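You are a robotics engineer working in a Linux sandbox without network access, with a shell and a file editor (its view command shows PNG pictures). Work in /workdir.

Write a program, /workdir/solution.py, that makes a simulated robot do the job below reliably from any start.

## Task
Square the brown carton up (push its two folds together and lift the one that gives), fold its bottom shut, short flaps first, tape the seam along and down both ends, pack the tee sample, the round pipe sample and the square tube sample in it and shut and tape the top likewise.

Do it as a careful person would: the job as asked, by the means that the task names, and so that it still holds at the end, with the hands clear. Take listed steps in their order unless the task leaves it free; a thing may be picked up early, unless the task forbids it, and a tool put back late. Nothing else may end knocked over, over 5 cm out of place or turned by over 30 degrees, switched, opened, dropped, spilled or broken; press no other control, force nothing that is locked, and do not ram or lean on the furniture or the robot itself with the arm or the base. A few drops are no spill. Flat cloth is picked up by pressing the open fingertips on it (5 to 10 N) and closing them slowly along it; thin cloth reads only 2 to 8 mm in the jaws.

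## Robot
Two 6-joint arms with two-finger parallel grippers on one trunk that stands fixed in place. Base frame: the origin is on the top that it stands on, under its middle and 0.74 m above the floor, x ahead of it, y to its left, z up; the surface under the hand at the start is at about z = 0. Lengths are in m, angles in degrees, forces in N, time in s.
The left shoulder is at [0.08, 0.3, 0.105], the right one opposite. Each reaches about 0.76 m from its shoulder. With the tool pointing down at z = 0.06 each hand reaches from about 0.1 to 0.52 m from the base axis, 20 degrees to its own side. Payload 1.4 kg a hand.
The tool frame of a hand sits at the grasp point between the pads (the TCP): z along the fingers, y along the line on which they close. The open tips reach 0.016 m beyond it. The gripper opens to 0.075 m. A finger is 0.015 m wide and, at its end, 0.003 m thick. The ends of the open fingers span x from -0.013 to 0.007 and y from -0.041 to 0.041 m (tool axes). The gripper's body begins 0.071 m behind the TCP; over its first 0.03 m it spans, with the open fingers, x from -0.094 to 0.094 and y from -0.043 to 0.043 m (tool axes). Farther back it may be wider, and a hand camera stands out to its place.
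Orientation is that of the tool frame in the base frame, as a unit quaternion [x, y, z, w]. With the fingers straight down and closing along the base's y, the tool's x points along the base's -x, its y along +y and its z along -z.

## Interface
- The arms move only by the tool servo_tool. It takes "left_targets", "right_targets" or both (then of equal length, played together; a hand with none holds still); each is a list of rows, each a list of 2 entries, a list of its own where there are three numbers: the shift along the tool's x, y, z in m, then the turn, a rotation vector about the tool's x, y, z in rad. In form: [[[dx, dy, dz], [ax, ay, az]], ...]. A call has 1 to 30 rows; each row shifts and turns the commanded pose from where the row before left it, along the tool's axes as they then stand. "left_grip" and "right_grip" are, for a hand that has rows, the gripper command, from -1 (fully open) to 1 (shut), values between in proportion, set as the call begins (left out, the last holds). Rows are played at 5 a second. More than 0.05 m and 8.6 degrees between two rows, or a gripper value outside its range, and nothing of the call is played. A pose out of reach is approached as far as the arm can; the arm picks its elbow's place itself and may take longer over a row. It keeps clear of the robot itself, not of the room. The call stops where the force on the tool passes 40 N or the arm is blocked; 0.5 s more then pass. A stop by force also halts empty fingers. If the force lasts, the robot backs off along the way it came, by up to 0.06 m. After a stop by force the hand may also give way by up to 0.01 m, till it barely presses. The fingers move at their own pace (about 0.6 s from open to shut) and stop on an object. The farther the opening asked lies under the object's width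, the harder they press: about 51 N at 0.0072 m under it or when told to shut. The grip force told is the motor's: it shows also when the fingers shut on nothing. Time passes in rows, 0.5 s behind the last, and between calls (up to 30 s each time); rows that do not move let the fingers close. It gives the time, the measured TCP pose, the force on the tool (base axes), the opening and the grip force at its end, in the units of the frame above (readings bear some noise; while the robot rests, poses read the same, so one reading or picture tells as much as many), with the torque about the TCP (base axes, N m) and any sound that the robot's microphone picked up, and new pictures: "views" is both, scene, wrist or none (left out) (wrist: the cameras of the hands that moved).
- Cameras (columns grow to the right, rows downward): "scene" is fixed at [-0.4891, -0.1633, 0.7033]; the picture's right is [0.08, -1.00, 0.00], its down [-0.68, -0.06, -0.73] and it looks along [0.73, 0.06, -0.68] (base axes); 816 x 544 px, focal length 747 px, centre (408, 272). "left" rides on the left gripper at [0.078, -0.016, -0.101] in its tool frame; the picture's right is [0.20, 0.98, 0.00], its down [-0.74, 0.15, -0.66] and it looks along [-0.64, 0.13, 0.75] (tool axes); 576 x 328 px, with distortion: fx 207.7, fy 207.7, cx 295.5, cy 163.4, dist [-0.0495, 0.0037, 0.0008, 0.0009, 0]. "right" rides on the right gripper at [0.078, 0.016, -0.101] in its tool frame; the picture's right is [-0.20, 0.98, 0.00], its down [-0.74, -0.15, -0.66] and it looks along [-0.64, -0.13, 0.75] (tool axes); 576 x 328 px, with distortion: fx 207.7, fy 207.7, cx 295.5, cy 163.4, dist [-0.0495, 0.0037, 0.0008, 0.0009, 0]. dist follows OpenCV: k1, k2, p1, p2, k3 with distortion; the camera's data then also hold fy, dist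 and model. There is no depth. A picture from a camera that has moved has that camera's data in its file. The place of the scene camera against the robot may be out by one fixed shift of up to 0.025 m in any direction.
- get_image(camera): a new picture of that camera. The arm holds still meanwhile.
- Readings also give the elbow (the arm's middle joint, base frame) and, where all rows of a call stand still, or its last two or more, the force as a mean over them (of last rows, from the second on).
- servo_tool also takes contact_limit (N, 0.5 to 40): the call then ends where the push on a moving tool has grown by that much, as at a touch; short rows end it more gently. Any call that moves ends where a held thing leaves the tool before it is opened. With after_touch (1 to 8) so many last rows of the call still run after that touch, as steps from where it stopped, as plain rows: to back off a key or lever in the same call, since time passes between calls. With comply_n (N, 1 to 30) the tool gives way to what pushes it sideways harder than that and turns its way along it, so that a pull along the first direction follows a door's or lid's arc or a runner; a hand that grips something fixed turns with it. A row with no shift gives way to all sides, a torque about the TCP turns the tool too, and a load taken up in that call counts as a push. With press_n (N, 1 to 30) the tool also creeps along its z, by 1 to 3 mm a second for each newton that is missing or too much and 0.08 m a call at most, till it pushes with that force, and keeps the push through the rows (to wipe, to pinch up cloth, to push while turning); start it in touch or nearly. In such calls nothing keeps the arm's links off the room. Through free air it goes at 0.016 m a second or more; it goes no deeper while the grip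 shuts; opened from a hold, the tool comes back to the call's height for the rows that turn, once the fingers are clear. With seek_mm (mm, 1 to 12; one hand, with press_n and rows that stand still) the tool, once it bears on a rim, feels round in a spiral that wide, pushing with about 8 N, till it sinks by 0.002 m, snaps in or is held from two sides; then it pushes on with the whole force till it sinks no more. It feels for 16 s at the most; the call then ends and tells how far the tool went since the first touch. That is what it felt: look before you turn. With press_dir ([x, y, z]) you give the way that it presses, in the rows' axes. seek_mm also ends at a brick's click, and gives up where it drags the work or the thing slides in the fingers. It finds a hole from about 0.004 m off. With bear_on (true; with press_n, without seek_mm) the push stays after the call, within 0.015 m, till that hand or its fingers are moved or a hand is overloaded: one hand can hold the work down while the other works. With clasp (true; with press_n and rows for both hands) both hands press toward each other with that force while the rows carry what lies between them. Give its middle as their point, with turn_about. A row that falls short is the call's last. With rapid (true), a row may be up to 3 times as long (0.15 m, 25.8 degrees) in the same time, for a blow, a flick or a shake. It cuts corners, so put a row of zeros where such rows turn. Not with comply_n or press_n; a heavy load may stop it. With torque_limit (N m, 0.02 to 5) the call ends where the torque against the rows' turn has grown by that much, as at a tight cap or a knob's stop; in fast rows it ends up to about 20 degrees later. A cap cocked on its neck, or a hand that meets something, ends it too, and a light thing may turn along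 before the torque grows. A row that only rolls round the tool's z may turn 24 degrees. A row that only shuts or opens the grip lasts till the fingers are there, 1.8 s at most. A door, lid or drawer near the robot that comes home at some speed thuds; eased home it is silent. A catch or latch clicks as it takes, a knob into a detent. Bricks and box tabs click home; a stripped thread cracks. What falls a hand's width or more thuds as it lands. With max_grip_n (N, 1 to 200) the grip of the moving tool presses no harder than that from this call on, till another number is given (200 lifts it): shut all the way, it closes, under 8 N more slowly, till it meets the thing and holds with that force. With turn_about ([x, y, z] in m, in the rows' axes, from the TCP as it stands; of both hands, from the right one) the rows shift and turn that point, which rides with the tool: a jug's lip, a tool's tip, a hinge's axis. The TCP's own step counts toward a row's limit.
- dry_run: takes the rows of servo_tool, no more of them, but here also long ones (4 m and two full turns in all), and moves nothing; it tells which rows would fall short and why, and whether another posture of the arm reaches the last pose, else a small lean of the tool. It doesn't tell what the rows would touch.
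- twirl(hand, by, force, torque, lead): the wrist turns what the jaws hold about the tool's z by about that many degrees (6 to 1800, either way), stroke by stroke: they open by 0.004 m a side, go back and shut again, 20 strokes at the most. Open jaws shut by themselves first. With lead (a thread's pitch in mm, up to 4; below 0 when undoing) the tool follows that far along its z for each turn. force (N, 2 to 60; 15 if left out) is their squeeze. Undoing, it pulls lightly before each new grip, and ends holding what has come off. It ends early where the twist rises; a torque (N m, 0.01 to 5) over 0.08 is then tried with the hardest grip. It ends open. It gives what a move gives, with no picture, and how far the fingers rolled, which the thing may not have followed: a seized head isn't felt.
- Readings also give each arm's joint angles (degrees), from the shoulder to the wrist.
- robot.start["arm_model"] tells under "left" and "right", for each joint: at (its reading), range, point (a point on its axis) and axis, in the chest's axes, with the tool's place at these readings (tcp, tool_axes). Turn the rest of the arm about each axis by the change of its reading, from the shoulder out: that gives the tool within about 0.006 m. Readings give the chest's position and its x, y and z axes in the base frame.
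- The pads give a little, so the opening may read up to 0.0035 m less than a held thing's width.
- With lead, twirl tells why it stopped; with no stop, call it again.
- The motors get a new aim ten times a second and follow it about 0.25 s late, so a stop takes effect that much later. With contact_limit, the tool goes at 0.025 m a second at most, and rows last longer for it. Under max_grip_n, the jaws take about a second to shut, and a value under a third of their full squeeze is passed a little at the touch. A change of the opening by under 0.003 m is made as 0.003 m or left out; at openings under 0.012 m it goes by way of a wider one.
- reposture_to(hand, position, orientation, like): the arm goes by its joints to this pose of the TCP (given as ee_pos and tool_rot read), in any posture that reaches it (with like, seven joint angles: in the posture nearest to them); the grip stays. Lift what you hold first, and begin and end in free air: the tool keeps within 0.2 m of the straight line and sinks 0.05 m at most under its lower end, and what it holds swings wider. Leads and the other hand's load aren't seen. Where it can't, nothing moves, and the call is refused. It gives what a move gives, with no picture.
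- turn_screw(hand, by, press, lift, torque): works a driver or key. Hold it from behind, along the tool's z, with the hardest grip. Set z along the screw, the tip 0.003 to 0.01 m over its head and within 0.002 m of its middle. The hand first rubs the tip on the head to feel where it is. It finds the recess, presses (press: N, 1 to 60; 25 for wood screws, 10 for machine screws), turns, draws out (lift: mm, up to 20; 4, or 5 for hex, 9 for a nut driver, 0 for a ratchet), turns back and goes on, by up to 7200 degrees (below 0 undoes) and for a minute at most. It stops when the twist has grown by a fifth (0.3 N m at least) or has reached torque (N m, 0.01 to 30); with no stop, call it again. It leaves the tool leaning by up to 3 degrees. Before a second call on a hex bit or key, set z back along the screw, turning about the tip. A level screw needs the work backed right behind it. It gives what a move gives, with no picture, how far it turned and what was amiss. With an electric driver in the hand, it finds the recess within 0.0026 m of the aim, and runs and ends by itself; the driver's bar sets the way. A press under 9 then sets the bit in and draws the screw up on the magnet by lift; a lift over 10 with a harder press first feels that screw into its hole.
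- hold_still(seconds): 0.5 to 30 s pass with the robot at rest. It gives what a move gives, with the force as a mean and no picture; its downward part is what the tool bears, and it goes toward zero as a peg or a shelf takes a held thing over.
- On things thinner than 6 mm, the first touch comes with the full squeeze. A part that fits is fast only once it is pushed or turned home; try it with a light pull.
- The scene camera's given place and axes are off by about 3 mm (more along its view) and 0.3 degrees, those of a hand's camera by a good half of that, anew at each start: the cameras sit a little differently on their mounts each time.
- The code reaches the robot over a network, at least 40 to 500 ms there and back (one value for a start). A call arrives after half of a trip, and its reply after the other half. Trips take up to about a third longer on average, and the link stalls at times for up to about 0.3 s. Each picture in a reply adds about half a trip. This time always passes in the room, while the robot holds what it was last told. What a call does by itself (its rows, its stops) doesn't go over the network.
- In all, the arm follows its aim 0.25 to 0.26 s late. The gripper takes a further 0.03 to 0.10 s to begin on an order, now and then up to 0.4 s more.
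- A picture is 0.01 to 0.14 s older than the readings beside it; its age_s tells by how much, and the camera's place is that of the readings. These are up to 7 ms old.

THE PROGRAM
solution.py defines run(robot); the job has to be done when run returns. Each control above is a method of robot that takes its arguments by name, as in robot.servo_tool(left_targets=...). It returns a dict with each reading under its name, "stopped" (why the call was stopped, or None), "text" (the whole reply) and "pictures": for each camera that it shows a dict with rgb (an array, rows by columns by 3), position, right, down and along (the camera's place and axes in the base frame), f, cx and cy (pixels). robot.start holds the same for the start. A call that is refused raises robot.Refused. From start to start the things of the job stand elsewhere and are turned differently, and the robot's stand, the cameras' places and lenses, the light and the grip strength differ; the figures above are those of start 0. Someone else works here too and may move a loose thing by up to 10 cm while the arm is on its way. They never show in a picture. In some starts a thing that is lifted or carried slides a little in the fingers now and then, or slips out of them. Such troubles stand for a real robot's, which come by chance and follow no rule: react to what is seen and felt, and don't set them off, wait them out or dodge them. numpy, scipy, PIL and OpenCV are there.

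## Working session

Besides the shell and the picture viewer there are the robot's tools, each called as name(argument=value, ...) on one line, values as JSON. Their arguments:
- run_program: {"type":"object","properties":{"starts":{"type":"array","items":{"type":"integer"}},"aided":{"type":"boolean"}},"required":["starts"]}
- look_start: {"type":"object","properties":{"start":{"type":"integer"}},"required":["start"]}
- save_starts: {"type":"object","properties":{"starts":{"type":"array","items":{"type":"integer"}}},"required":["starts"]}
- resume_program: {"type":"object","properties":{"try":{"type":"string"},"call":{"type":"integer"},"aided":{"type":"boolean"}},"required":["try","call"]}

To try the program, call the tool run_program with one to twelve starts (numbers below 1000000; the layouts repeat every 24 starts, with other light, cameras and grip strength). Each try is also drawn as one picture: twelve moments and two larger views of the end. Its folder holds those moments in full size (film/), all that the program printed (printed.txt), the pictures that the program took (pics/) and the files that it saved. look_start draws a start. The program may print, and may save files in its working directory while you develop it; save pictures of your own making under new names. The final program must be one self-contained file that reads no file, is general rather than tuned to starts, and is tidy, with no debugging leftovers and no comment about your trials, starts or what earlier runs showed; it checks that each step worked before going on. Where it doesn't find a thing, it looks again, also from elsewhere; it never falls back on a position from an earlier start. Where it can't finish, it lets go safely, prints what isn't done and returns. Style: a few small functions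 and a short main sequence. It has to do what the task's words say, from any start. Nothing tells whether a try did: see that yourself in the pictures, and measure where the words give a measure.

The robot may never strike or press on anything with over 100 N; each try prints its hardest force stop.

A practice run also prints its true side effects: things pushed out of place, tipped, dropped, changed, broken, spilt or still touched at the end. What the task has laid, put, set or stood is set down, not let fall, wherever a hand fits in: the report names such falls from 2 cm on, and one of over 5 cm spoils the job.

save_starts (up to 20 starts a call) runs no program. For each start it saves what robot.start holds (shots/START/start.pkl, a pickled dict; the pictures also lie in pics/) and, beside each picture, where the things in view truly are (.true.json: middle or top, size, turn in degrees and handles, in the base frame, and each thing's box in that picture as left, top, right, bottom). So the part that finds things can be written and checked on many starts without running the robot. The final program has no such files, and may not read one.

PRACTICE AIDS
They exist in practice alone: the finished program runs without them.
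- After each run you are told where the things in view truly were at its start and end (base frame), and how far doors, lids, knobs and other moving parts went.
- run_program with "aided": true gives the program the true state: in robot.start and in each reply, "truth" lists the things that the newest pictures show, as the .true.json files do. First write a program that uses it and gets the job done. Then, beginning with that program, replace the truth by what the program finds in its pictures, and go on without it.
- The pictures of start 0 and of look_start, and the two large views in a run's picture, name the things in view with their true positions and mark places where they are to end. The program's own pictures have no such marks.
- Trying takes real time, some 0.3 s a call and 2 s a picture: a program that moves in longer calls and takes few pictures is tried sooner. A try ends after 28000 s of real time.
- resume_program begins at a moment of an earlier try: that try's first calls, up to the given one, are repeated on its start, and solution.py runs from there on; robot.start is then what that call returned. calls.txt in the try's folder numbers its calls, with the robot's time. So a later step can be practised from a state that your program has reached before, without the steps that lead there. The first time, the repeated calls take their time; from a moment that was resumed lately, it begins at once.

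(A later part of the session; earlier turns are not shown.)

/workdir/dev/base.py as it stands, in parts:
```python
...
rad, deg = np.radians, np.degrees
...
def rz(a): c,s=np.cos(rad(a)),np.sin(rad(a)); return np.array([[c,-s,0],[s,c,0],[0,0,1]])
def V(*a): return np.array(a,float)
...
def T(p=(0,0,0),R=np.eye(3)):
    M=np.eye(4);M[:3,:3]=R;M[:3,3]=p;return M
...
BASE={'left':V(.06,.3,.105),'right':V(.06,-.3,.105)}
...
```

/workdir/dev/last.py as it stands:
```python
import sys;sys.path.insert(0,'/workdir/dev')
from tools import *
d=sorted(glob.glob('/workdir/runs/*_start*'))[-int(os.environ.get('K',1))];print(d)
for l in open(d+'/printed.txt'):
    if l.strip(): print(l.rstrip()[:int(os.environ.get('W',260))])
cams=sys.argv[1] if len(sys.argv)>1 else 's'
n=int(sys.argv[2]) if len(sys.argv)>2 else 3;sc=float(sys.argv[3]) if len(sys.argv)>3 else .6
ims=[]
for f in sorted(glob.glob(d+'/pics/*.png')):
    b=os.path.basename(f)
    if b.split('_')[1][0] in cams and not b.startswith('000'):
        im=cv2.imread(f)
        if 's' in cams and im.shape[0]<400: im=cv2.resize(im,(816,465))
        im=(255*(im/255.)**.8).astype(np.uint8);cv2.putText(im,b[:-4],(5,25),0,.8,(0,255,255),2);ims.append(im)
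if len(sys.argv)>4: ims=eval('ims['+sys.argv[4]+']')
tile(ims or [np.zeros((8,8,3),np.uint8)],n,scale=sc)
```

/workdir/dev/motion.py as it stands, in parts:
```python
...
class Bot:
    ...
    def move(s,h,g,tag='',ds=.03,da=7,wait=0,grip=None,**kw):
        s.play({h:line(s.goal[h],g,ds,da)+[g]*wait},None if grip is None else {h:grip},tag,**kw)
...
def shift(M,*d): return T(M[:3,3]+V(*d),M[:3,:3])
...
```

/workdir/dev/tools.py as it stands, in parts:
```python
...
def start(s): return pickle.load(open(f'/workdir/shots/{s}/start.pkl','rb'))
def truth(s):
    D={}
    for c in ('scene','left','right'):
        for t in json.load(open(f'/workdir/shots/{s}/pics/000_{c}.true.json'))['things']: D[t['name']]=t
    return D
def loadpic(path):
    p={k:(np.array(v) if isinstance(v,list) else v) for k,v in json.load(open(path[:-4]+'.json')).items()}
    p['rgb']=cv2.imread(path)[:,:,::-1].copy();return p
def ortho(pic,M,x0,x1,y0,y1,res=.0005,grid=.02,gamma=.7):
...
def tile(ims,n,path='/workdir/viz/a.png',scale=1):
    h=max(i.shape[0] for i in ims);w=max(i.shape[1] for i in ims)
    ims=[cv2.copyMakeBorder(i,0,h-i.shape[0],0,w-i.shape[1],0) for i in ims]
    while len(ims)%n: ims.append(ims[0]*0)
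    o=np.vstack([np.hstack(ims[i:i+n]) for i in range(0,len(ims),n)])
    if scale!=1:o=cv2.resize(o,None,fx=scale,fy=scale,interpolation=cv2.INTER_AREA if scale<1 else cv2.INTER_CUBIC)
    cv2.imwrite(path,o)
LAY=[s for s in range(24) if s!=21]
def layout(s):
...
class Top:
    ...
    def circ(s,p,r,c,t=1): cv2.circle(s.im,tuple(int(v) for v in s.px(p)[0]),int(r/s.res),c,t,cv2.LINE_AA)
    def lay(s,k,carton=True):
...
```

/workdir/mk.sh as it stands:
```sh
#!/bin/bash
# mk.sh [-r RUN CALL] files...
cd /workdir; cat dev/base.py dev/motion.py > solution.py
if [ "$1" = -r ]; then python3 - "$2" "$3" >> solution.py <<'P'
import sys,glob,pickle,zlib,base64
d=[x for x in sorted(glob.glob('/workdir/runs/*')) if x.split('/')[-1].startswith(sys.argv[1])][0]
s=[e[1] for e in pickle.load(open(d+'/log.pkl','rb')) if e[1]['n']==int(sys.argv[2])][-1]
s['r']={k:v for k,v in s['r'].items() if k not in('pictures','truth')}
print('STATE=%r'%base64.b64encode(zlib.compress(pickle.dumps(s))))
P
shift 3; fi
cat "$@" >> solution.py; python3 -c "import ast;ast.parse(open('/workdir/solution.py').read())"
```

resume_program(try="025_start12", call=61, aided=true)

```text
start 12: the program ran to its end; ended at 150 s after 29 calls; force stops 0; side effects: none; picture: runs/026_start12/film.png
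truly, at the start (base frame, m): tee sample middle [0.763, -0.298, 0.018], turned 95.0 degrees; brown carton inside top [0.145, -0.155, 0.079], turned -72.0 degrees; round pipe sample middle [0.749, -0.124, 0.019], turned 77.0 degrees; square tube sample middle [0.68, -0.454, 0.015], turned -110.0 degrees; brown carton back top flap middle [0.318, -0.257, 0.011], turned to 0.0 degrees (shut 90.0, open 0.0); brown carton back wall middle [0.233, -0.284, 0.011], turned to 178.0 degrees (shut 90.0, open 0.0); red tape gun middle [0.471, -0.48, 0.029], turned 50.0 degrees; leaflet middle [0.466, 0.017, 0.133], turned -43.0 degrees; brown carton front top flap middle [0.273, -0.114, 0.002], turned to 0.0 degrees (shut 90.0, open 0.0); brown carton back bottom flap middle [0.149, -0.311, 0.011], turned to 0.0 degrees (shut 90.0, open 0.0); brown carton left top flap middle [0.258, -0.082, 0.008], turned to 0.0 degrees (shut 90.0, open 0.0); brown carton left wall middle [0.177, -0.108, 0.008], turned to 2.0 degrees (shut 90.0, open 0.0); brown carton front bottom flap middle [0.103, -0.168, 0.002], turned to 0.0 degrees (shut 90.0, open 0.0); brown carton left bottom flap middle [0.096, -0.133, 0.008], turned to 0.0 degrees (shut 90.0, open 0.0)
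truly, at the end (base frame, m): brown carton middle [0.214, -0.08, 0.002], turned -69.0 degrees; tee sample middle [0.763, -0.298, 0.018], turned 95.0 degrees; round pipe sample middle [0.749, -0.124, 0.019], turned 77.0 degrees; square tube sample middle [0.68, -0.454, 0.015], turned -110.0 degrees; brown carton right wall middle [0.261, -0.2, 0.076], turned to 76.8 degrees (shut 90.0, open 0.0); brown carton right top flap middle [0.34, -0.169, 0.076], turned to -0.0 degrees (shut 90.0, open 0.0); brown carton right bottom flap middle [0.181, -0.231, 0.076], turned to -0.0 degrees (shut 90.0, open 0.0); brown carton left top flap middle [0.259, 0.039, 0.077], turned to 1.4 degrees (shut 90.0, open 0.0); brown carton back wall middle [0.226, -0.111, 0.152], turned to 103.2 degrees (shut 90.0, open 0.0); brown carton left wall middle [0.179, 0.009, 0.077], turned to 76.8 degrees (shut 90.0, open 0.0); brown carton back top flap middle [0.309, -0.079, 0.152], turned to 0.0 degrees (shut 90.0, open 0.0); brown carton back bottom flap middle [0.143, -0.144, 0.152], turned to -0.7 degrees (shut 90.0, open 0.0); brown carton left bottom flap middle [0.1, -0.023, 0.077], turned to 0.8 degrees (shut 90.0, open 0.0); leaflet middle [0.475, 0.018, 0.133], turned -45.0 degrees; brown carton front bottom flap middle [0.131, -0.112, 0.002], turned to 0.1 degrees (shut 90.0, open 0.0); red tape gun middle [0.471, -0.48, 0.029], turned 50.0 degrees
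truly, parts that move: brown carton back top flap turns from 90 (shut) to 0 (open) degrees: 0 at the start, 0 to 0 on the way, 0 at the end; brown carton back wall turns from 90 (shut) to 0 (open) degrees: 178 at the start, 45 to 178 on the way, 103.2 at the end; brown carton front top flap turns from 90 (shut) to 0 (open) degrees: 0 at the start, 0 to 0.1 on the way, 0.1 at the end; brown carton back bottom flap turns from 90 (shut) to 0 (open) degrees: 0 at the start, -0.7 to 0 on the way, -0.7 at the end; brown carton left top flap turns from 90 (shut) to 0 (open) degrees: 0 at the start, 0 to 7.2 on the way, 1.4 at the end; brown carton left wall turns from 90 (shut) to 0 (open) degrees: 2 at the start, 2 to 135 on the way, 76.8 at the end; brown carton front bottom flap turns from 90 (shut) to 0 (open) degrees: 0 at the start, 0 to 0.1 on the way, 0.1 at the end; brown carton left bottom flap turns from 90 (shut) to 0 (open) degrees: 0 at the start, 0 to 3.1 on the way, 0.8 at the end
```

```bash
cd /workdir; python3 dev/last.py s 3 .6
```

```text
/workdir/runs/026_start12
#62 hold t82 |r p(252,-185,171) e(-8,-1,1) a(0,1,-1) F(0,-5,-4) g0 W90.0 B0/-0/0/0 T7/?/?/0 C(203,-100,4)y-62t1
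#63 hold t89 |r p(252,-184,172) e(-8,0,1) a(0,1,-1) F(0,-4,-3) g0 W90.0 B0/-0/0/0 T7/?/?/0 C(203,-100,4)y-62t1
#64 hold t95 |r p(252,-184,172) e(-8,0,2) a(0,1,-1) F(1,-4,-3) g0 W90.0 B0/-0/0/0 T7/?/?/0 C(203,-100,4)y-62t1
#65 hold t102 |r p(252,-184,173) e(-8,0,2) a(0,1,-1) F(1,-4,-2) g0 W90.0 B0/-0/0/0 T7/?/?/0 C(203,-100,4)y-62t1
#66 back80 t103 |r p(274,-212,171) e(1,-2,2) a(0,-1,0) F(5,4,4) g0 W77.2 B0/-0/0/0 T1/?/?/0 C(206,-98,4)y-60t1
#67 back65 t104 |r p(292,-249,160) e(0,-3,3) a(-1,-1,0) F(1,2,4) g0 W41.2 B0/-0/0/0 T1/?/?/0 C(205,-98,2)y-61t0
#68 back50 t106 |r p(309,-281,140) e(-1,-2,5) a(0,-1,0) F(1,2,3) g0 W41.2 B0/-0/0/0 T1/?/?/0 C(205,-98,2)y-61t0
#69 back35 t107 |r p(324,-307,112) e(-1,0,5) a(0,-1,0) F(0,1,3) g0 W41.2 B0/-0/0/0 T1/?/?/0 C(205,-98,2)y-61t0
#70 back20 t109 |r p(335,-326,77) e(0,1,6) a(0,-1,0) F(0,2,4) g0 W41.2 B0/-0/0/0 T1/?/?/0 C(205,-98,2)y-61t0
#71 wait t115 |r p(345,-344,99) e(0,1,7) a(0,-1,0) F(-6,1,-2) g0 W41.2 B0/-0/0/0 T1/?/?/0 C(205,-98,2)y-61t0
#72 pre t116 |r p(325,-318,107) e(-4,2,2) a(1,1,0) F(5,-1,3) g0 W41.2 B0/-0/0/0 T1/?/?/0 C(205,-98,2)y-61t0
#73 at t118 |r p(319,-303,107) e(0,0,2) a(0,0,0) F(6,-2,2) g0 W41.2 B0/-0/0/0 T1/?/?/0 C(205,-98,2)y-61t0
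#74 th46.19999999999999 t119 |r p(307,-289,110) e(-8,6,-4) a(2,1,0) F(1,-4,-4) g0 W44.2 B0/-0/0/0 T1/?/?/0 C(204,-97,2)y-61t0
#75 th55 t120 |r p(299,-273,125) e(-8,7,-4) a(2,2,0) F(1,-4,-3) g0 W53.0 B0/-0/0/0 T1/?/?/0 C(205,-97,2)y-61t0
#76 th70 t121 |r p(282,-242,144) e(-8,7,-4) a(2,2,1) F(0,-6,-2) g0 W68.3 B0/-0/0/0 T1/?/?/0 C(205,-98,2)y-61t0
#77 th85 t123 |r p(263,-210,153) e(-9,6,-3) a(2,2,0) F(-1,-7,1) g0 W82.5 B0/-0/0/0 T1/?/?/0 C(205,-98,3)y-61t0
#78 th88 t124 |r p(260,-206,152) e(-7,3,-4) a(1,2,0) F(0,-6,5) g0 W84.0 B0/-0/0/0 T1/?/?/0 C(205,-98,3)y-61t0
#79 Lout t125 |l p(143,27,36) e(2,3,-4) a(1,-1,1) F(-1,-1,-1) g0 W83.5 B0/-0/0/0 T1/?/?/0 C(205,-98,2)y-61t0
#80 Laway t131 |l p(268,126,214) e(2,-2,1) a(0,-1,0) F(-1,-2,2) g0 W83.6 B0/-0/0/0 T1/?/?/0 C(205,-98,2)y-61t0
#81 th100 t133 |r p(247,-183,150) e(-6,-2,-4) a(0,2,0) F(-1,-6,2) g0 W93.2 B0/-0/0/0 T1/?/?/0 C(204,-96,2)y-61t0
#82 th115 t134 |r p(229,-152,140) e(-6,-4,-2) a(0,1,0) F(-1,-5,0) g0 W106.7 B0/-0/0/0 T1/?/?/0 C(202,-92,2)y-61t0
#83 th130 t136 |r p(219,-121,121) e(1,-1,0) a(0,0,0) F(2,-1,4) g0 W120.7 B3/-0/0/0 T1/?/?/0 C(213,-85,2)y-68t0
#84 th145 t137 |r p(208,-103,96) e(3,-6,4) a(-1,-1,0) F(2,-3,4) g0 W135.0 B3/-0/0/-1 T2/-0/?/0 C(216,-85,2)y-69t0
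#85 back130 t139 |r p(221,-126,124) e(1,-4,2) a(-1,-1,0) F(-2,-1,-4) g0 W118.7 B1/-0/0/-1 T1/-0/?/0 C(214,-81,2)y-69t0
#86 back115 t140 |r p(235,-154,144) e(-1,-3,2) a(0,0,0) F(-1,0,-4) g0 W103.6 B1/-0/0/-1 T1/-0/?/0 C(214,-80,2)y-69t0
#87 back100 t142 |r p(252,-184,156) e(-2,0,2) a(0,-1,0) F(1,6,4) g0 W87.9 B1/-0/0/-1 T1/-0/?/0 C(214,-80,2)y-69t0
#88 back85 t143 |r p(272,-219,158) e(-1,0,2) a(0,0,0) F(3,4,4) g0 W77.0 B1/-0/0/-1 T1/-0/?/0 C(214,-80,2)y-69t0
#89 back70 t144 |r p(289,-252,149) e(-2,0,2) a(0,0,0) F(3,6,4) g0 W76.8 B1/-0/0/-1 T1/-0/?/0 C(214,-80,2)y-69t0
#90 wait t150 |r p(298,-270,169) e(-2,-1,2) a(0,0,0) F(-3,0,-5) g0 W76.8 B1/-0/0/-1 T1/-0/?/0 C(214,-80,2)y-69t0
END call 90
```

```bash
cd /workdir; cat > dev/p13.py <<'E'
def fold(th): return V(.11+.15*np.cos(rad(th)),0,.004+.15*np.sin(rad(th)))
def cf(b):
    t=b.truth['brown carton'];return T((*t['centre'][:2],0),rz(t['yaw']))
def job(b):
    b.quiet=False;C=cf(b);u=C[:3,0]
    for i in range(10): b.robot.hold_still(seconds=30);b.n+=1
    b.move(R,b.goal[R],'held')
    b.push[R]=[];g=b.goal[R]
    for th in(80,65,50): b.move(R,shift(g,*(C[:3,:3]@(fold(th)-fold(90))+u*.0003*(90-th))),f'back{th}',ds=.01)
    for i in range(4): b.robot.hold_still(seconds=30);b.n+=1;b.move(R,b.goal[R],'rest')
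E
./mk.sh -r 025 61 dev/p13.py
```

```text
(no output)
```

resume_program(try="025_start12", call=61, aided=true)

```text
start 12: the program ran to its end; ended at 512 s after 22 calls; force stops 0; side effects: none; picture: runs/027_start12/film.png
truly, at the start (base frame, m): tee sample middle [0.763, -0.298, 0.018], turned 95.0 degrees; brown carton inside top [0.145, -0.155, 0.079], turned -72.0 degrees; round pipe sample middle [0.749, -0.124, 0.019], turned 77.0 degrees; square tube sample middle [0.68, -0.454, 0.015], turned -110.0 degrees; brown carton back top flap middle [0.318, -0.257, 0.011], turned to 0.0 degrees (shut 90.0, open 0.0); brown carton back wall middle [0.233, -0.284, 0.011], turned to 178.0 degrees (shut 90.0, open 0.0); red tape gun middle [0.471, -0.48, 0.029], turned 50.0 degrees; leaflet middle [0.466, 0.017, 0.133], turned -43.0 degrees; brown carton front top flap middle [0.273, -0.114, 0.002], turned to 0.0 degrees (shut 90.0, open 0.0); brown carton back bottom flap middle [0.149, -0.311, 0.011], turned to 0.0 degrees (shut 90.0, open 0.0); brown carton left top flap middle [0.258, -0.082, 0.008], turned to 0.0 degrees (shut 90.0, open 0.0); brown carton left wall middle [0.177, -0.108, 0.008], turned to 2.0 degrees (shut 90.0, open 0.0); brown carton front bottom flap middle [0.103, -0.168, 0.002], turned to 0.0 degrees (shut 90.0, open 0.0); brown carton left bottom flap middle [0.096, -0.133, 0.008], turned to 0.0 degrees (shut 90.0, open 0.0)
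truly, at the end (base frame, m): brown carton middle [0.205, -0.098, 0.002], turned -61.0 degrees; tee sample middle [0.763, -0.298, 0.018], turned 95.0 degrees; brown carton inside top [0.166, -0.12, 0.079], turned -61.0 degrees; round pipe sample middle [0.749, -0.124, 0.019], turned 77.0 degrees; square tube sample middle [0.68, -0.454, 0.015], turned -110.0 degrees; brown carton left wall middle [0.179, -0.05, 0.055], turned to 41.2 degrees (shut 90.0, open 0.0); brown carton right wall middle [0.286, -0.245, 0.052], turned to 41.2 degrees (shut 90.0, open 0.0); brown carton left top flap middle [0.253, -0.01, 0.054], turned to 1.3 degrees (shut 90.0, open 0.0); brown carton back wall middle [0.26, -0.197, 0.104], turned to 138.8 degrees (shut 90.0, open 0.0); brown carton left bottom flap middle [0.104, -0.091, 0.055], turned to 0.0 degrees (shut 90.0, open 0.0); brown carton right bottom flap middle [0.212, -0.286, 0.052], turned to -0.0 degrees (shut 90.0, open 0.0); brown carton back top flap middle [0.337, -0.154, 0.104], turned to 0.0 degrees (shut 90.0, open 0.0); brown carton back bottom flap middle [0.182, -0.24, 0.104], turned to 0.0 degrees (shut 90.0, open 0.0); brown carton front bottom flap middle [0.127, -0.141, 0.002], turned to 0.1 degrees (shut 90.0, open 0.0); red tape gun middle [0.471, -0.48, 0.029], turned 50.0 degrees; leaflet middle [0.464, 0.011, 0.133], turned -42.0 degrees
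truly, parts that move: brown carton back top flap turns from 90 (shut) to 0 (open) degrees: 0 at the start, 0 to 0 on the way, 0 at the end; brown carton back wall turns from 90 (shut) to 0 (open) degrees: 178 at the start, 89.8 to 178 on the way, 138.8 at the end; brown carton front top flap turns from 90 (shut) to 0 (open) degrees: 0 at the start, 0 to 0 on the way, 0 at the end; brown carton back bottom flap turns from 90 (shut) to 0 (open) degrees: 0 at the start, 0 to 0 on the way, 0 at the end; brown carton left top flap turns from 90 (shut) to 0 (open) degrees: 0 at the start, 0 to 7.5 on the way, 1.3 at the end; brown carton left wall turns from 90 (shut) to 0 (open) degrees: 2 at the start, 2 to 90.2 on the way, 41.2 at the end; brown carton front bottom flap turns from 90 (shut) to 0 (open) degrees: 0 at the start, 0 to 0.1 on the way, 0.1 at the end; brown carton left bottom flap turns from 90 (shut) to 0 (open) degrees: 0 at the start, 0 to 0 on the way, 0 at the end
```

```bash
cd /workdir; python3 dev/last.py s 3 .6
```

```text
/workdir/runs/027_start12
#72 held t382 |r p(252,-182,177) e(-7,2,6) a(1,0,0) F(0,-2,0) g0 W89.3 B0/-0/0/0 T8/?/?/0 C(204,-100,6)y-62t2
#73 back80 t383 |r p(273,-212,171) e(0,-2,3) a(-1,-1,0) F(3,2,5) g0 W77.5 B0/-0/0/0 T1/?/?/0 C(205,-98,4)y-61t1
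#74 back65 t385 |r p(292,-249,161) e(0,-2,4) a(0,-2,0) F(-2,1,3) g0 W41.2 B0/-0/0/0 T1/?/?/0 C(205,-98,2)y-61t0
#75 back50 t387 |r p(310,-281,140) e(0,-2,4) a(-1,-1,0) F(0,1,4) g0 W41.2 B0/-0/0/0 T1/?/?/0 C(205,-98,2)y-61t0
#77 rest t418 |r p(310,-283,138) e(0,-3,2) a(-1,-1,0) F(-2,1,1) g0 W41.2 B0/-0/0/0 T1/?/?/0 C(205,-98,2)y-61t0
#79 rest t449 |r p(310,-283,137) e(-1,-3,1) a(-1,-1,0) F(-2,0,1) g0 W41.2 B0/-0/0/0 T1/?/?/0 C(205,-98,2)y-61t0
#81 rest t481 |r p(310,-284,136) e(-1,-4,1) a(-1,0,0) F(-1,0,0) g0 W41.2 B0/-0/0/0 T1/?/?/0 C(205,-98,2)y-61t0
#83 rest t512 |r p(310,-283,135) e(-1,-3,0) a(-1,0,0) F(-1,0,1) g0 W41.2 B0/-0/0/0 T1/?/?/0 C(205,-98,2)y-61t0
END call 83
```

```bash
cd /workdir; cat dev/tools.py | head -60; ls runs/00[4-9]*/pics runs/01[0-3]*/pics | grep png | tr '\n' ' '; ls viz
```

```text
import sys;sys.path.insert(0,'/workdir/dev')
from base import *
import json,os,glob
def start(s): return pickle.load(open(f'/workdir/shots/{s}/start.pkl','rb'))
def truth(s):
    D={}
    for c in ('scene','left','right'):
        for t in json.load(open(f'/workdir/shots/{s}/pics/000_{c}.true.json'))['things']: D[t['name']]=t
    return D
def loadpic(path):
    p={k:(np.array(v) if isinstance(v,list) else v) for k,v in json.load(open(path[:-4]+'.json')).items()}
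    p['rgb']=cv2.imread(path)[:,:,::-1].copy();return p
def ortho(pic,M,x0,x1,y0,y1,res=.0005,grid=.02,gamma=.7):
    xs=np.arange(x0,x1,res);ys=np.arange(y1,y0,-res);X,Y=np.meshgrid(xs,ys)
    P=xf(M,np.stack([X,Y,0*X],-1).reshape(-1,3));uv=project(pic,P).reshape(*X.shape,2).astype(np.float32)
    im=cv2.remap(pic['rgb'][:,:,::-1].copy(),uv[...,0],uv[...,1],cv2.INTER_CUBIC)
    im=(255*(im/255.)**gamma).astype(np.uint8)
    if grid:
        for k in range(int(np.ceil(x0/grid)),int(x1/grid)+1):
            c=int((k*grid-x0)/res);im[::4,c:c+1]=(0,255,255) if k%5==0 else (200,200,200)
            if k%2==0: cv2.putText(im,f'{k*grid*1000:.0f}',(c,12),0,.4,(0,255,255))
        for k in range(int(np.ceil(y0/grid)),int(y1/grid)+1):
            c=int((y1-k*grid)/res);im[c:c+1,::4]=(0,255,255) if k%5==0 else (200,200,200);cv2.putText(im,f'{k*grid*1000:.0f}',(0,c),0,.4,(0,255,255))
    return im
def tile(ims,n,path='/workdir/viz/a.png',scale=1):
    h=max(i.shape[0] for i in ims);w=max(i.shape[1] for i in ims)
    ims=[cv2.copyMakeBorder(i,0,h-i.shape[0],0,w-i.shape[1],0) for i in ims]
    while len(ims)%n: ims.append(ims[0]*0)
    o=np.vstack([np.hstack(ims[i:i+n]) for i in range(0,len(ims),n)])
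    if scale!=1:o=cv2.resize(o,None,fx=scale,fy=scale,interpolation=cv2.INTER_AREA if scale<1 else cv2.INTER_CUBIC)
    cv2.imwrite(path,o)
LAY=[s for s in range(24) if s!=21]
def layout(s):
    t=truth(s);L={}
    for n,k in (('leaflet','leaf'),('red tape gun','gun'),('tee sample','tee'),('round pipe sample','pipe'),('square tube sample','tube'),('insulating tape','itape')):
        if n in t: L[k]=(T((*t[n]['centre'][:2],0),rz(t[n]['yaw'])),t[n]['size'])
    if 'brown carton inside' in t:
        c=t['brown carton inside'];L['carton']=(T((*c['top'][:2],0),rz(c['yaw']))@T((0,.045,0)),None)
    if s==10:
        p=start(s)['pictures']['scene'];a,b=on_plane(p,[(339,280),(540,172)]);u=unit(b-a);yaw=deg(np.arctan2(u[1],u[0]))
        L['leaf']=(T((a+b)/2,rz(yaw))@T((0,.0965,0)),[.42,.193,.265])
    if s==17: L['carton']=(T((.147,-.135,0),rz(-72)),None)
    return L
class Top:
    def __init__(s,x0=-.1,x1=.9,y0=-.85,y1=.45,res=.004): s.x1,s.y1,s.res=x1,y1,res;s.im=np.full((int((x1-x0)/res),int((y1-y0)/res),3),255,np.uint8)
    def px(s,P): P=np.atleast_2d(P);return np.c_[(s.y1-P[:,1])/s.res,(s.x1-P[:,0])/s.res].round().astype(np.int32)
    def poly(s,P,c,fill=False): (cv2.fillPoly(s.im,[s.px(P)],c) if fill else cv2.polylines(s.im,[s.px(P)],True,c,1,cv2.LINE_AA))
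    def rect(s,M,x0,x1,y0,y1,c,fill=False): s.poly(xf(M,[(x0,y0,0),(x1,y0,0),(x1,y1,0),(x0,y1,0)]),c,fill)
    def circ(s,p,r,c,t=1): cv2.circle(s.im,tuple(int(v) for v in s.px(p)[0]),int(r/s.res),c,t,cv2.LINE_AA)
    def lay(s,k,carton=True):
        L=layout(k)
        for n,(M,z) in L.items():
            if n=='carton':
                if carton: s.rect(M,-.11,.26,-.126,.126,(40,110,170))
            else: s.rect(M,-z[0]/2,z[0]/2,-z[1]/2,z[1]/2,{'leaf':(200,0,200),'gun':(0,0,255),'itape':(0,160,0)}.get(n,(60,60,60)))
        for p in (BASE['left'],BASE['right'],V(0,0,0)): s.circ(p,.04,(0,0,0),-1)
        return s
000_left.png 000_right.png 000_scene.png 004_right.png 007_right.png 009_right.png 012_right.png 015_right.png 018_right.png 020_right.png 023_right.png 026_right.png 028_scene.png 000_left.png 000_right.png 000_scene.png 024_scene.png 025_scene.png 026_scene.png 027_scene.png 000_left.png 000_right.png 000_scene.png 002_scene.png 003_scene.png 004_scene.png 005_scene.png 006_right.png 006_scene.png 008_right.png 016_right.png 016_scene.png 017_right.png 017_scene.png 018_right.png 018_scene.png 019_right.png 019_scene.png 020_right.png 020_scene.png 021_right.png 021_scene.png 000_left.png 000_right.png 000_scene.png 002_right.png 002_scene.png 009_left.png 009_right.png 009_scene.png 011_scene.png 013_scene.png 016_scene.png 017_right.png 017_scene.png 019_scene.png 000_left.png 000_right.png 000_scene.png 008_left.png 008_right.png 008_scene.png 010_scene.png 012_scene.png 015_scene.png 016_right.png 016_scene.png 018_scene.png 000_left.png 000_right.png 000_scene.png 009_right.png 009_scene.png 013_scene.png 015_scene.png 018_scene.png 019_right.png 019_scene.png 021_scene.png 000_left.png 000_right.png 000_scene.png 012_right.png 023_scene.png 026_scene.png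 027_right.png 027_scene.png 029_scene.png 000_left.png 000_right.png 000_scene.png 004_left.png 008_left.png 019_right.png 019_scene.png 029_right.png 036_right.png 043_right.png 050_right.png 053_scene.png 000_left.png 000_right.png 000_scene.png 000_left.png 000_right.png 000_scene.png 013_left.png 013_scene.png 016_left.png 016_scene.png 019_left.png 019_scene.png 022_left.png 022_scene.png 025_left.png 025_scene.png 026_left.png 026_scene.png a.png
b.png
m0.png
m1.png
m2.png
m3.png
```

```bash
cd /workdir; cat > dev/t.py <<'E'
exec(open('dev/tools.py').read())
ims=[]
for f in sorted(glob.glob('runs/004*/pics/*right.png'))[1:10]: ims.append(cv2.imread(f))
tile(ims,3,scale=.95)
t=truth(22);print(t['red tape gun']);print(t['leaflet'])
L=layout(22);M=L['leaf'][0]
p=start(22)['pictures']['scene']
best=[]
for s in LAY:
    if 'leaflet' in truth(s):
        b=truth(s)['leaflet']['box'];best.append(((b[2]-b[0])*(b[3]-b[1]),s))
print(sorted(best)[-6:])
E
python3 dev/t.py
```

```text
{'name': 'red tape gun', 'centre': [0.144, -0.523, 0.029], 'size': [0.307, 0.125, 0.058], 'yaw': 5.0, 'tilt': 0, 'foot_top_z': [0.0, 0.058], 'handles': [[0.052, -0.548, 0.029]], 'box': [-8, -14, 103, 160]}
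{'name': 'leaflet', 'centre': [0.48, -0.094, 0.133], 'size': [0.42, 0.193, 0.265], 'yaw': -106.0, 'tilt': 0, 'foot_top_z': [0.0, 0.265], 'box': [307, 96, 601, 350]}
[(75440, 0), (75440, 8), (75808, 4), (85840, 23), (94234, 15), (102672, 14)]
```

View /workdir/viz/a.png

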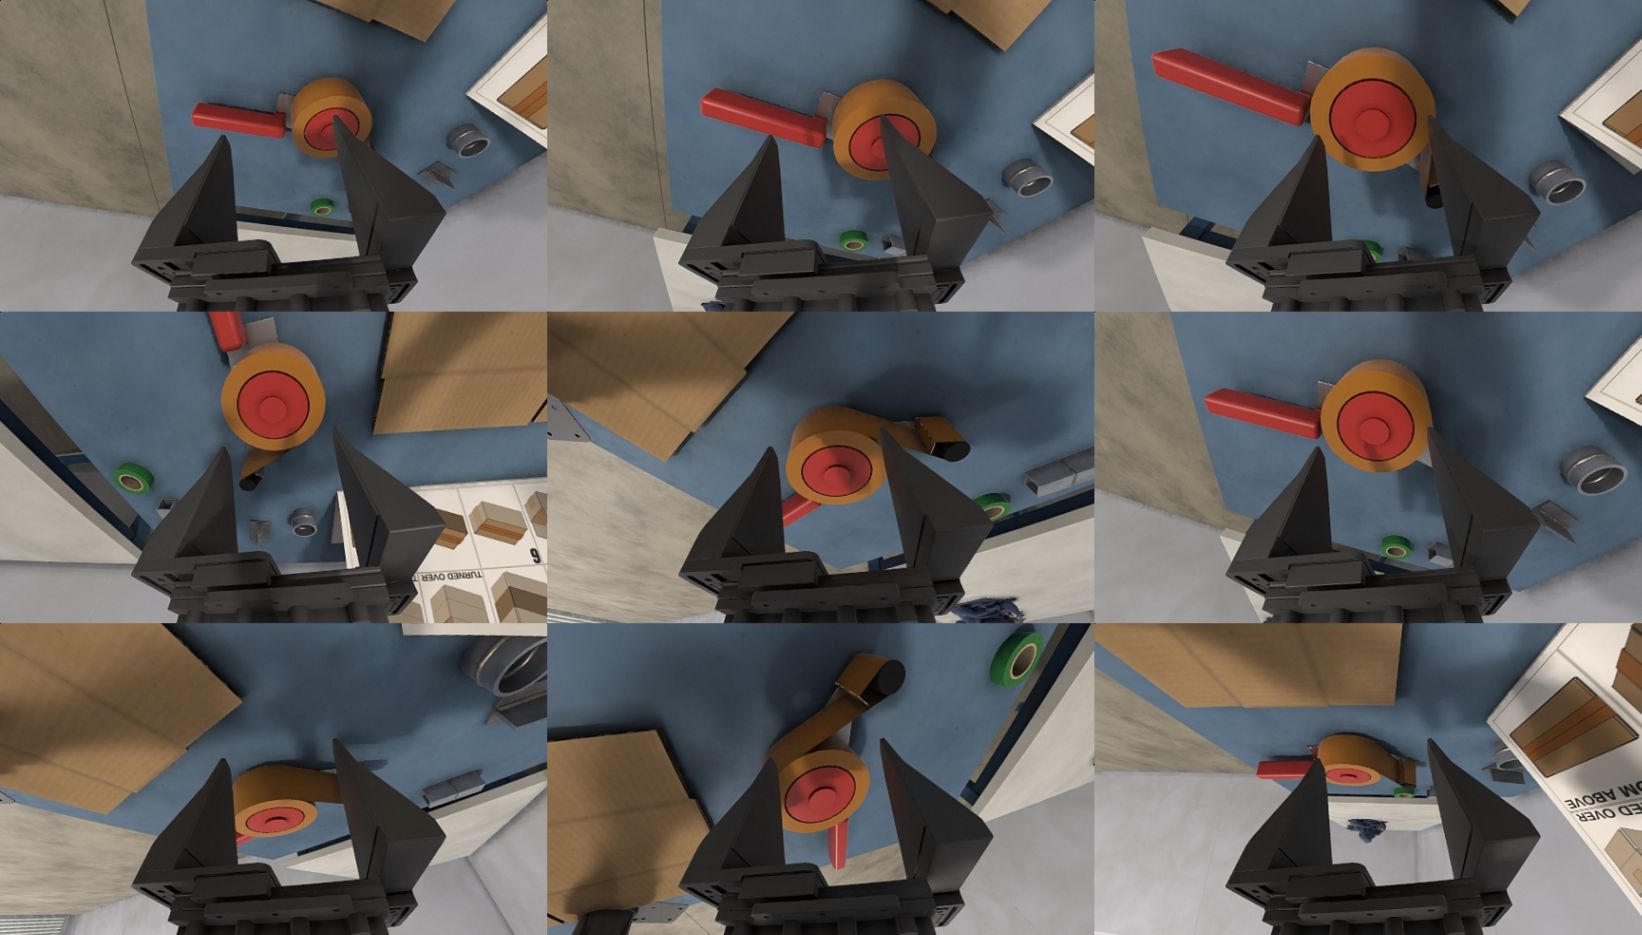

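```bash
cd /workdir; cat > dev/t.py <<'E'
exec(open('dev/tools.py').read())
F=sorted(glob.glob('runs/004*/pics/*right.png'))[1:10];G=layout(0)['gun'][0]
ims=[]
for i,z in((7,.053),(7,.003),(4,.053),(3,.003)):
    ims.append(ortho(loadpic(F[i]),G@T((0,0,z)),-.06,.2,-.1,.09,res=.00035))
tile(ims,2)
E
python3 dev/t.py
```

```text
(no output)
```

View /workdir/viz/a.png

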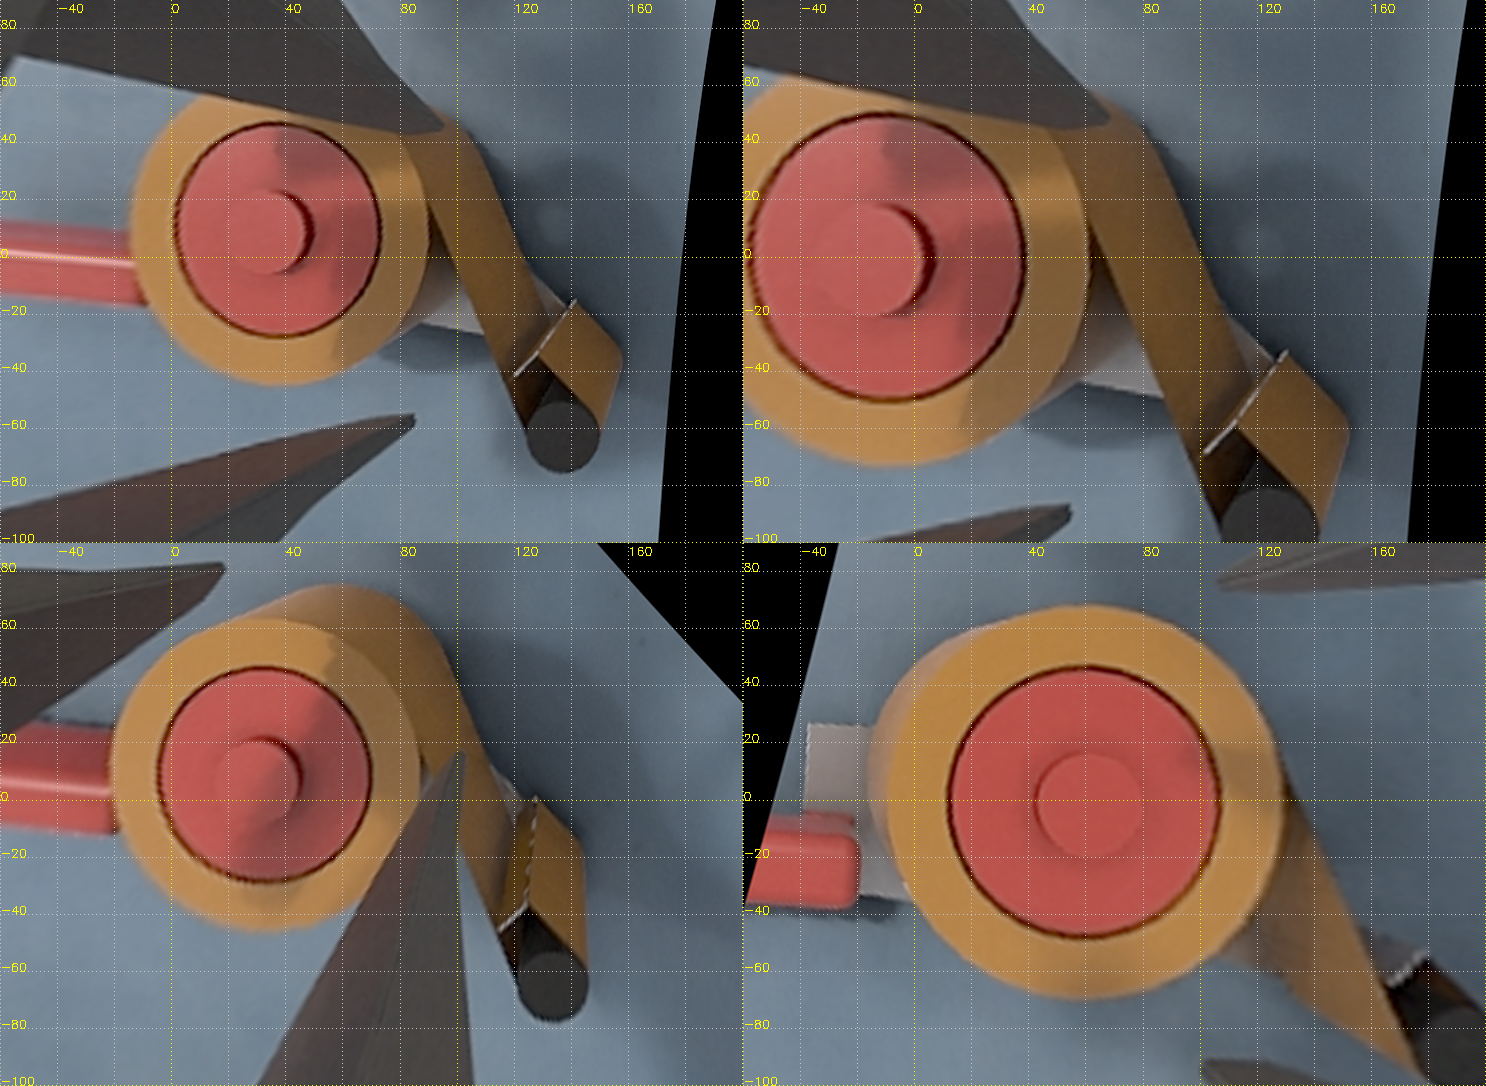

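```bash
cd /workdir; cat > dev/t.py <<'E'
exec(open('dev/tools.py').read())
ims=[]
for s in LAY:
    t=Top(-.25,.9,-.8,.5,.004).lay(s);cv2.putText(t.im,str(s),(5,20),0,.7,(0,0,0),2)
    for h in BASE: t.circ(BASE[h],.5,(200,200,200))
    ims.append(t.im)
tile(ims,6,scale=.85)
for s in LAY:
    L=layout(s);f=lambda n:(f"{n}({L[n][0][0,3]*1000:.0f},{L[n][0][1,3]*1000:.0f},{deg(np.arctan2(L[n][0][1,0],L[n][0][0,0])):.0f})" if n in L else '')
    print(s,*[f(n) for n in('carton','leaf','gun','pipe','tee','tube')])
E
python3 dev/t.py
```

```text
0 carton(103,-144,-45) leaf(404,40,-44) gun(401,-410,50) pipe(582,-170,-133) tee(693,-204,-148) tube(753,-380,40)
1 carton(96,-171,-45) leaf(499,-42,-54) gun(471,-551,50) pipe(355,-142,141) tee(486,-305,126) tube(765,-460,-106)
2 carton(127,-162,-49) leaf(356,50,-33) gun(436,-445,50) pipe(562,-283,-63) tee(682,-295,40) tube(789,-232,58)
3 carton(103,-144,-45) leaf(404,44,-45) gun(401,-410,50) pipe(634,-385,24) tee(602,-254,140) tube(807,-350,139)
4 carton(103,-144,-45) leaf(403,41,-44) gun(401,-410,50) pipe(319,-120,-164) tee(677,-174,154) tube(663,-305,-29)
5 carton(103,-144,-45) leaf(406,42,-45) gun(401,-410,50) pipe(605,-156,136) tee(629,-254,137) tube(684,-361,122)
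6 carton(122,-180,-42) leaf(396,66,-40) gun(401,-410,50) pipe(369,-138,59) tee(618,-309,47) tube(687,-201,175)
7 carton(103,-144,-45) leaf(404,41,-44) gun(401,-410,50) pipe(704,-380,-41) tee(787,-224,150) tube(536,-214,77)
8 carton(103,-144,-45) leaf(404,41,-44) gun(401,-410,50) pipe(579,-183,93) tee(752,-203,-171) tube(622,-396,-114)
9 carton(134,-157,-67) leaf(422,34,-35) gun(401,-480,50) pipe(685,-99,-132) tee(608,-193,140) tube(608,-382,-66)
10 carton(205,-9,-107) leaf(479,-223,-94) gun(144,-523,5) pipe(307,-202,-15) tee(463,-565,131) tube(308,-670,-78)
11 carton(167,-27,-120) leaf(479,-259,-97) gun(144,-523,5) pipe(287,-393,117) tee(324,-660,19) tube(521,-652,120)
12 carton(188,-141,-72) leaf(466,17,-43) gun(471,-480,50) pipe(749,-124,77) tee(763,-298,95) tube(680,-454,-110)
13 carton(146,-148,-34) leaf(392,36,-32) gun(401,-480,50) pipe(582,-552,-111) tee(566,-312,-29) tube(754,-436,39)
14 carton(102,-174,-43) leaf(440,-40,-61) gun(471,-480,50) pipe(668,-213,-50) tee(768,-279,177) tube(721,-408,76)
15 carton(169,-180,-45) leaf(512,-60,-39) gun(471,-480,50) pipe(609,-534,117) tee(760,-236,112) tube(749,-355,-9)
16 carton(157,-186,-67) leaf(406,-22,-41) gun(471,-551,50) pipe(385,-269,-143) tee(648,-331,-69) tube(789,-465,-100)
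17 carton(147,-135,-72) leaf(475,77,-49) gun(471,-480,50) pipe(401,-194,144) tee(764,-163,61) tube(627,-312,58)
18 carton(103,-144,-45) leaf(404,43,-45) gun(401,-410,50) pipe(556,-192,-145) tee(685,-220,-121) tube(817,-386,170)
19 carton(99,-160,-46) leaf(356,-46,-47) gun(401,-480,50) pipe(717,-244,30) tee(660,-415,50) tube(590,-347,-71)
20 carton(109,-138,-43) leaf(358,43,-30) gun(401,-410,50) pipe(739,-400,-29) tee(622,-245,115) tube(814,-338,89)
22 carton(170,-23,-86) leaf(480,-94,-106) gun(144,-523,5) pipe(296,-379,-35) tee(478,-554,84) tube(408,-726,46)
23 carton(144,-195,-52) leaf(330,8,-58) gun(401,-480,50) pipe(549,-226,-20) tee(812,-411,51) tube(594,-350,104)
```

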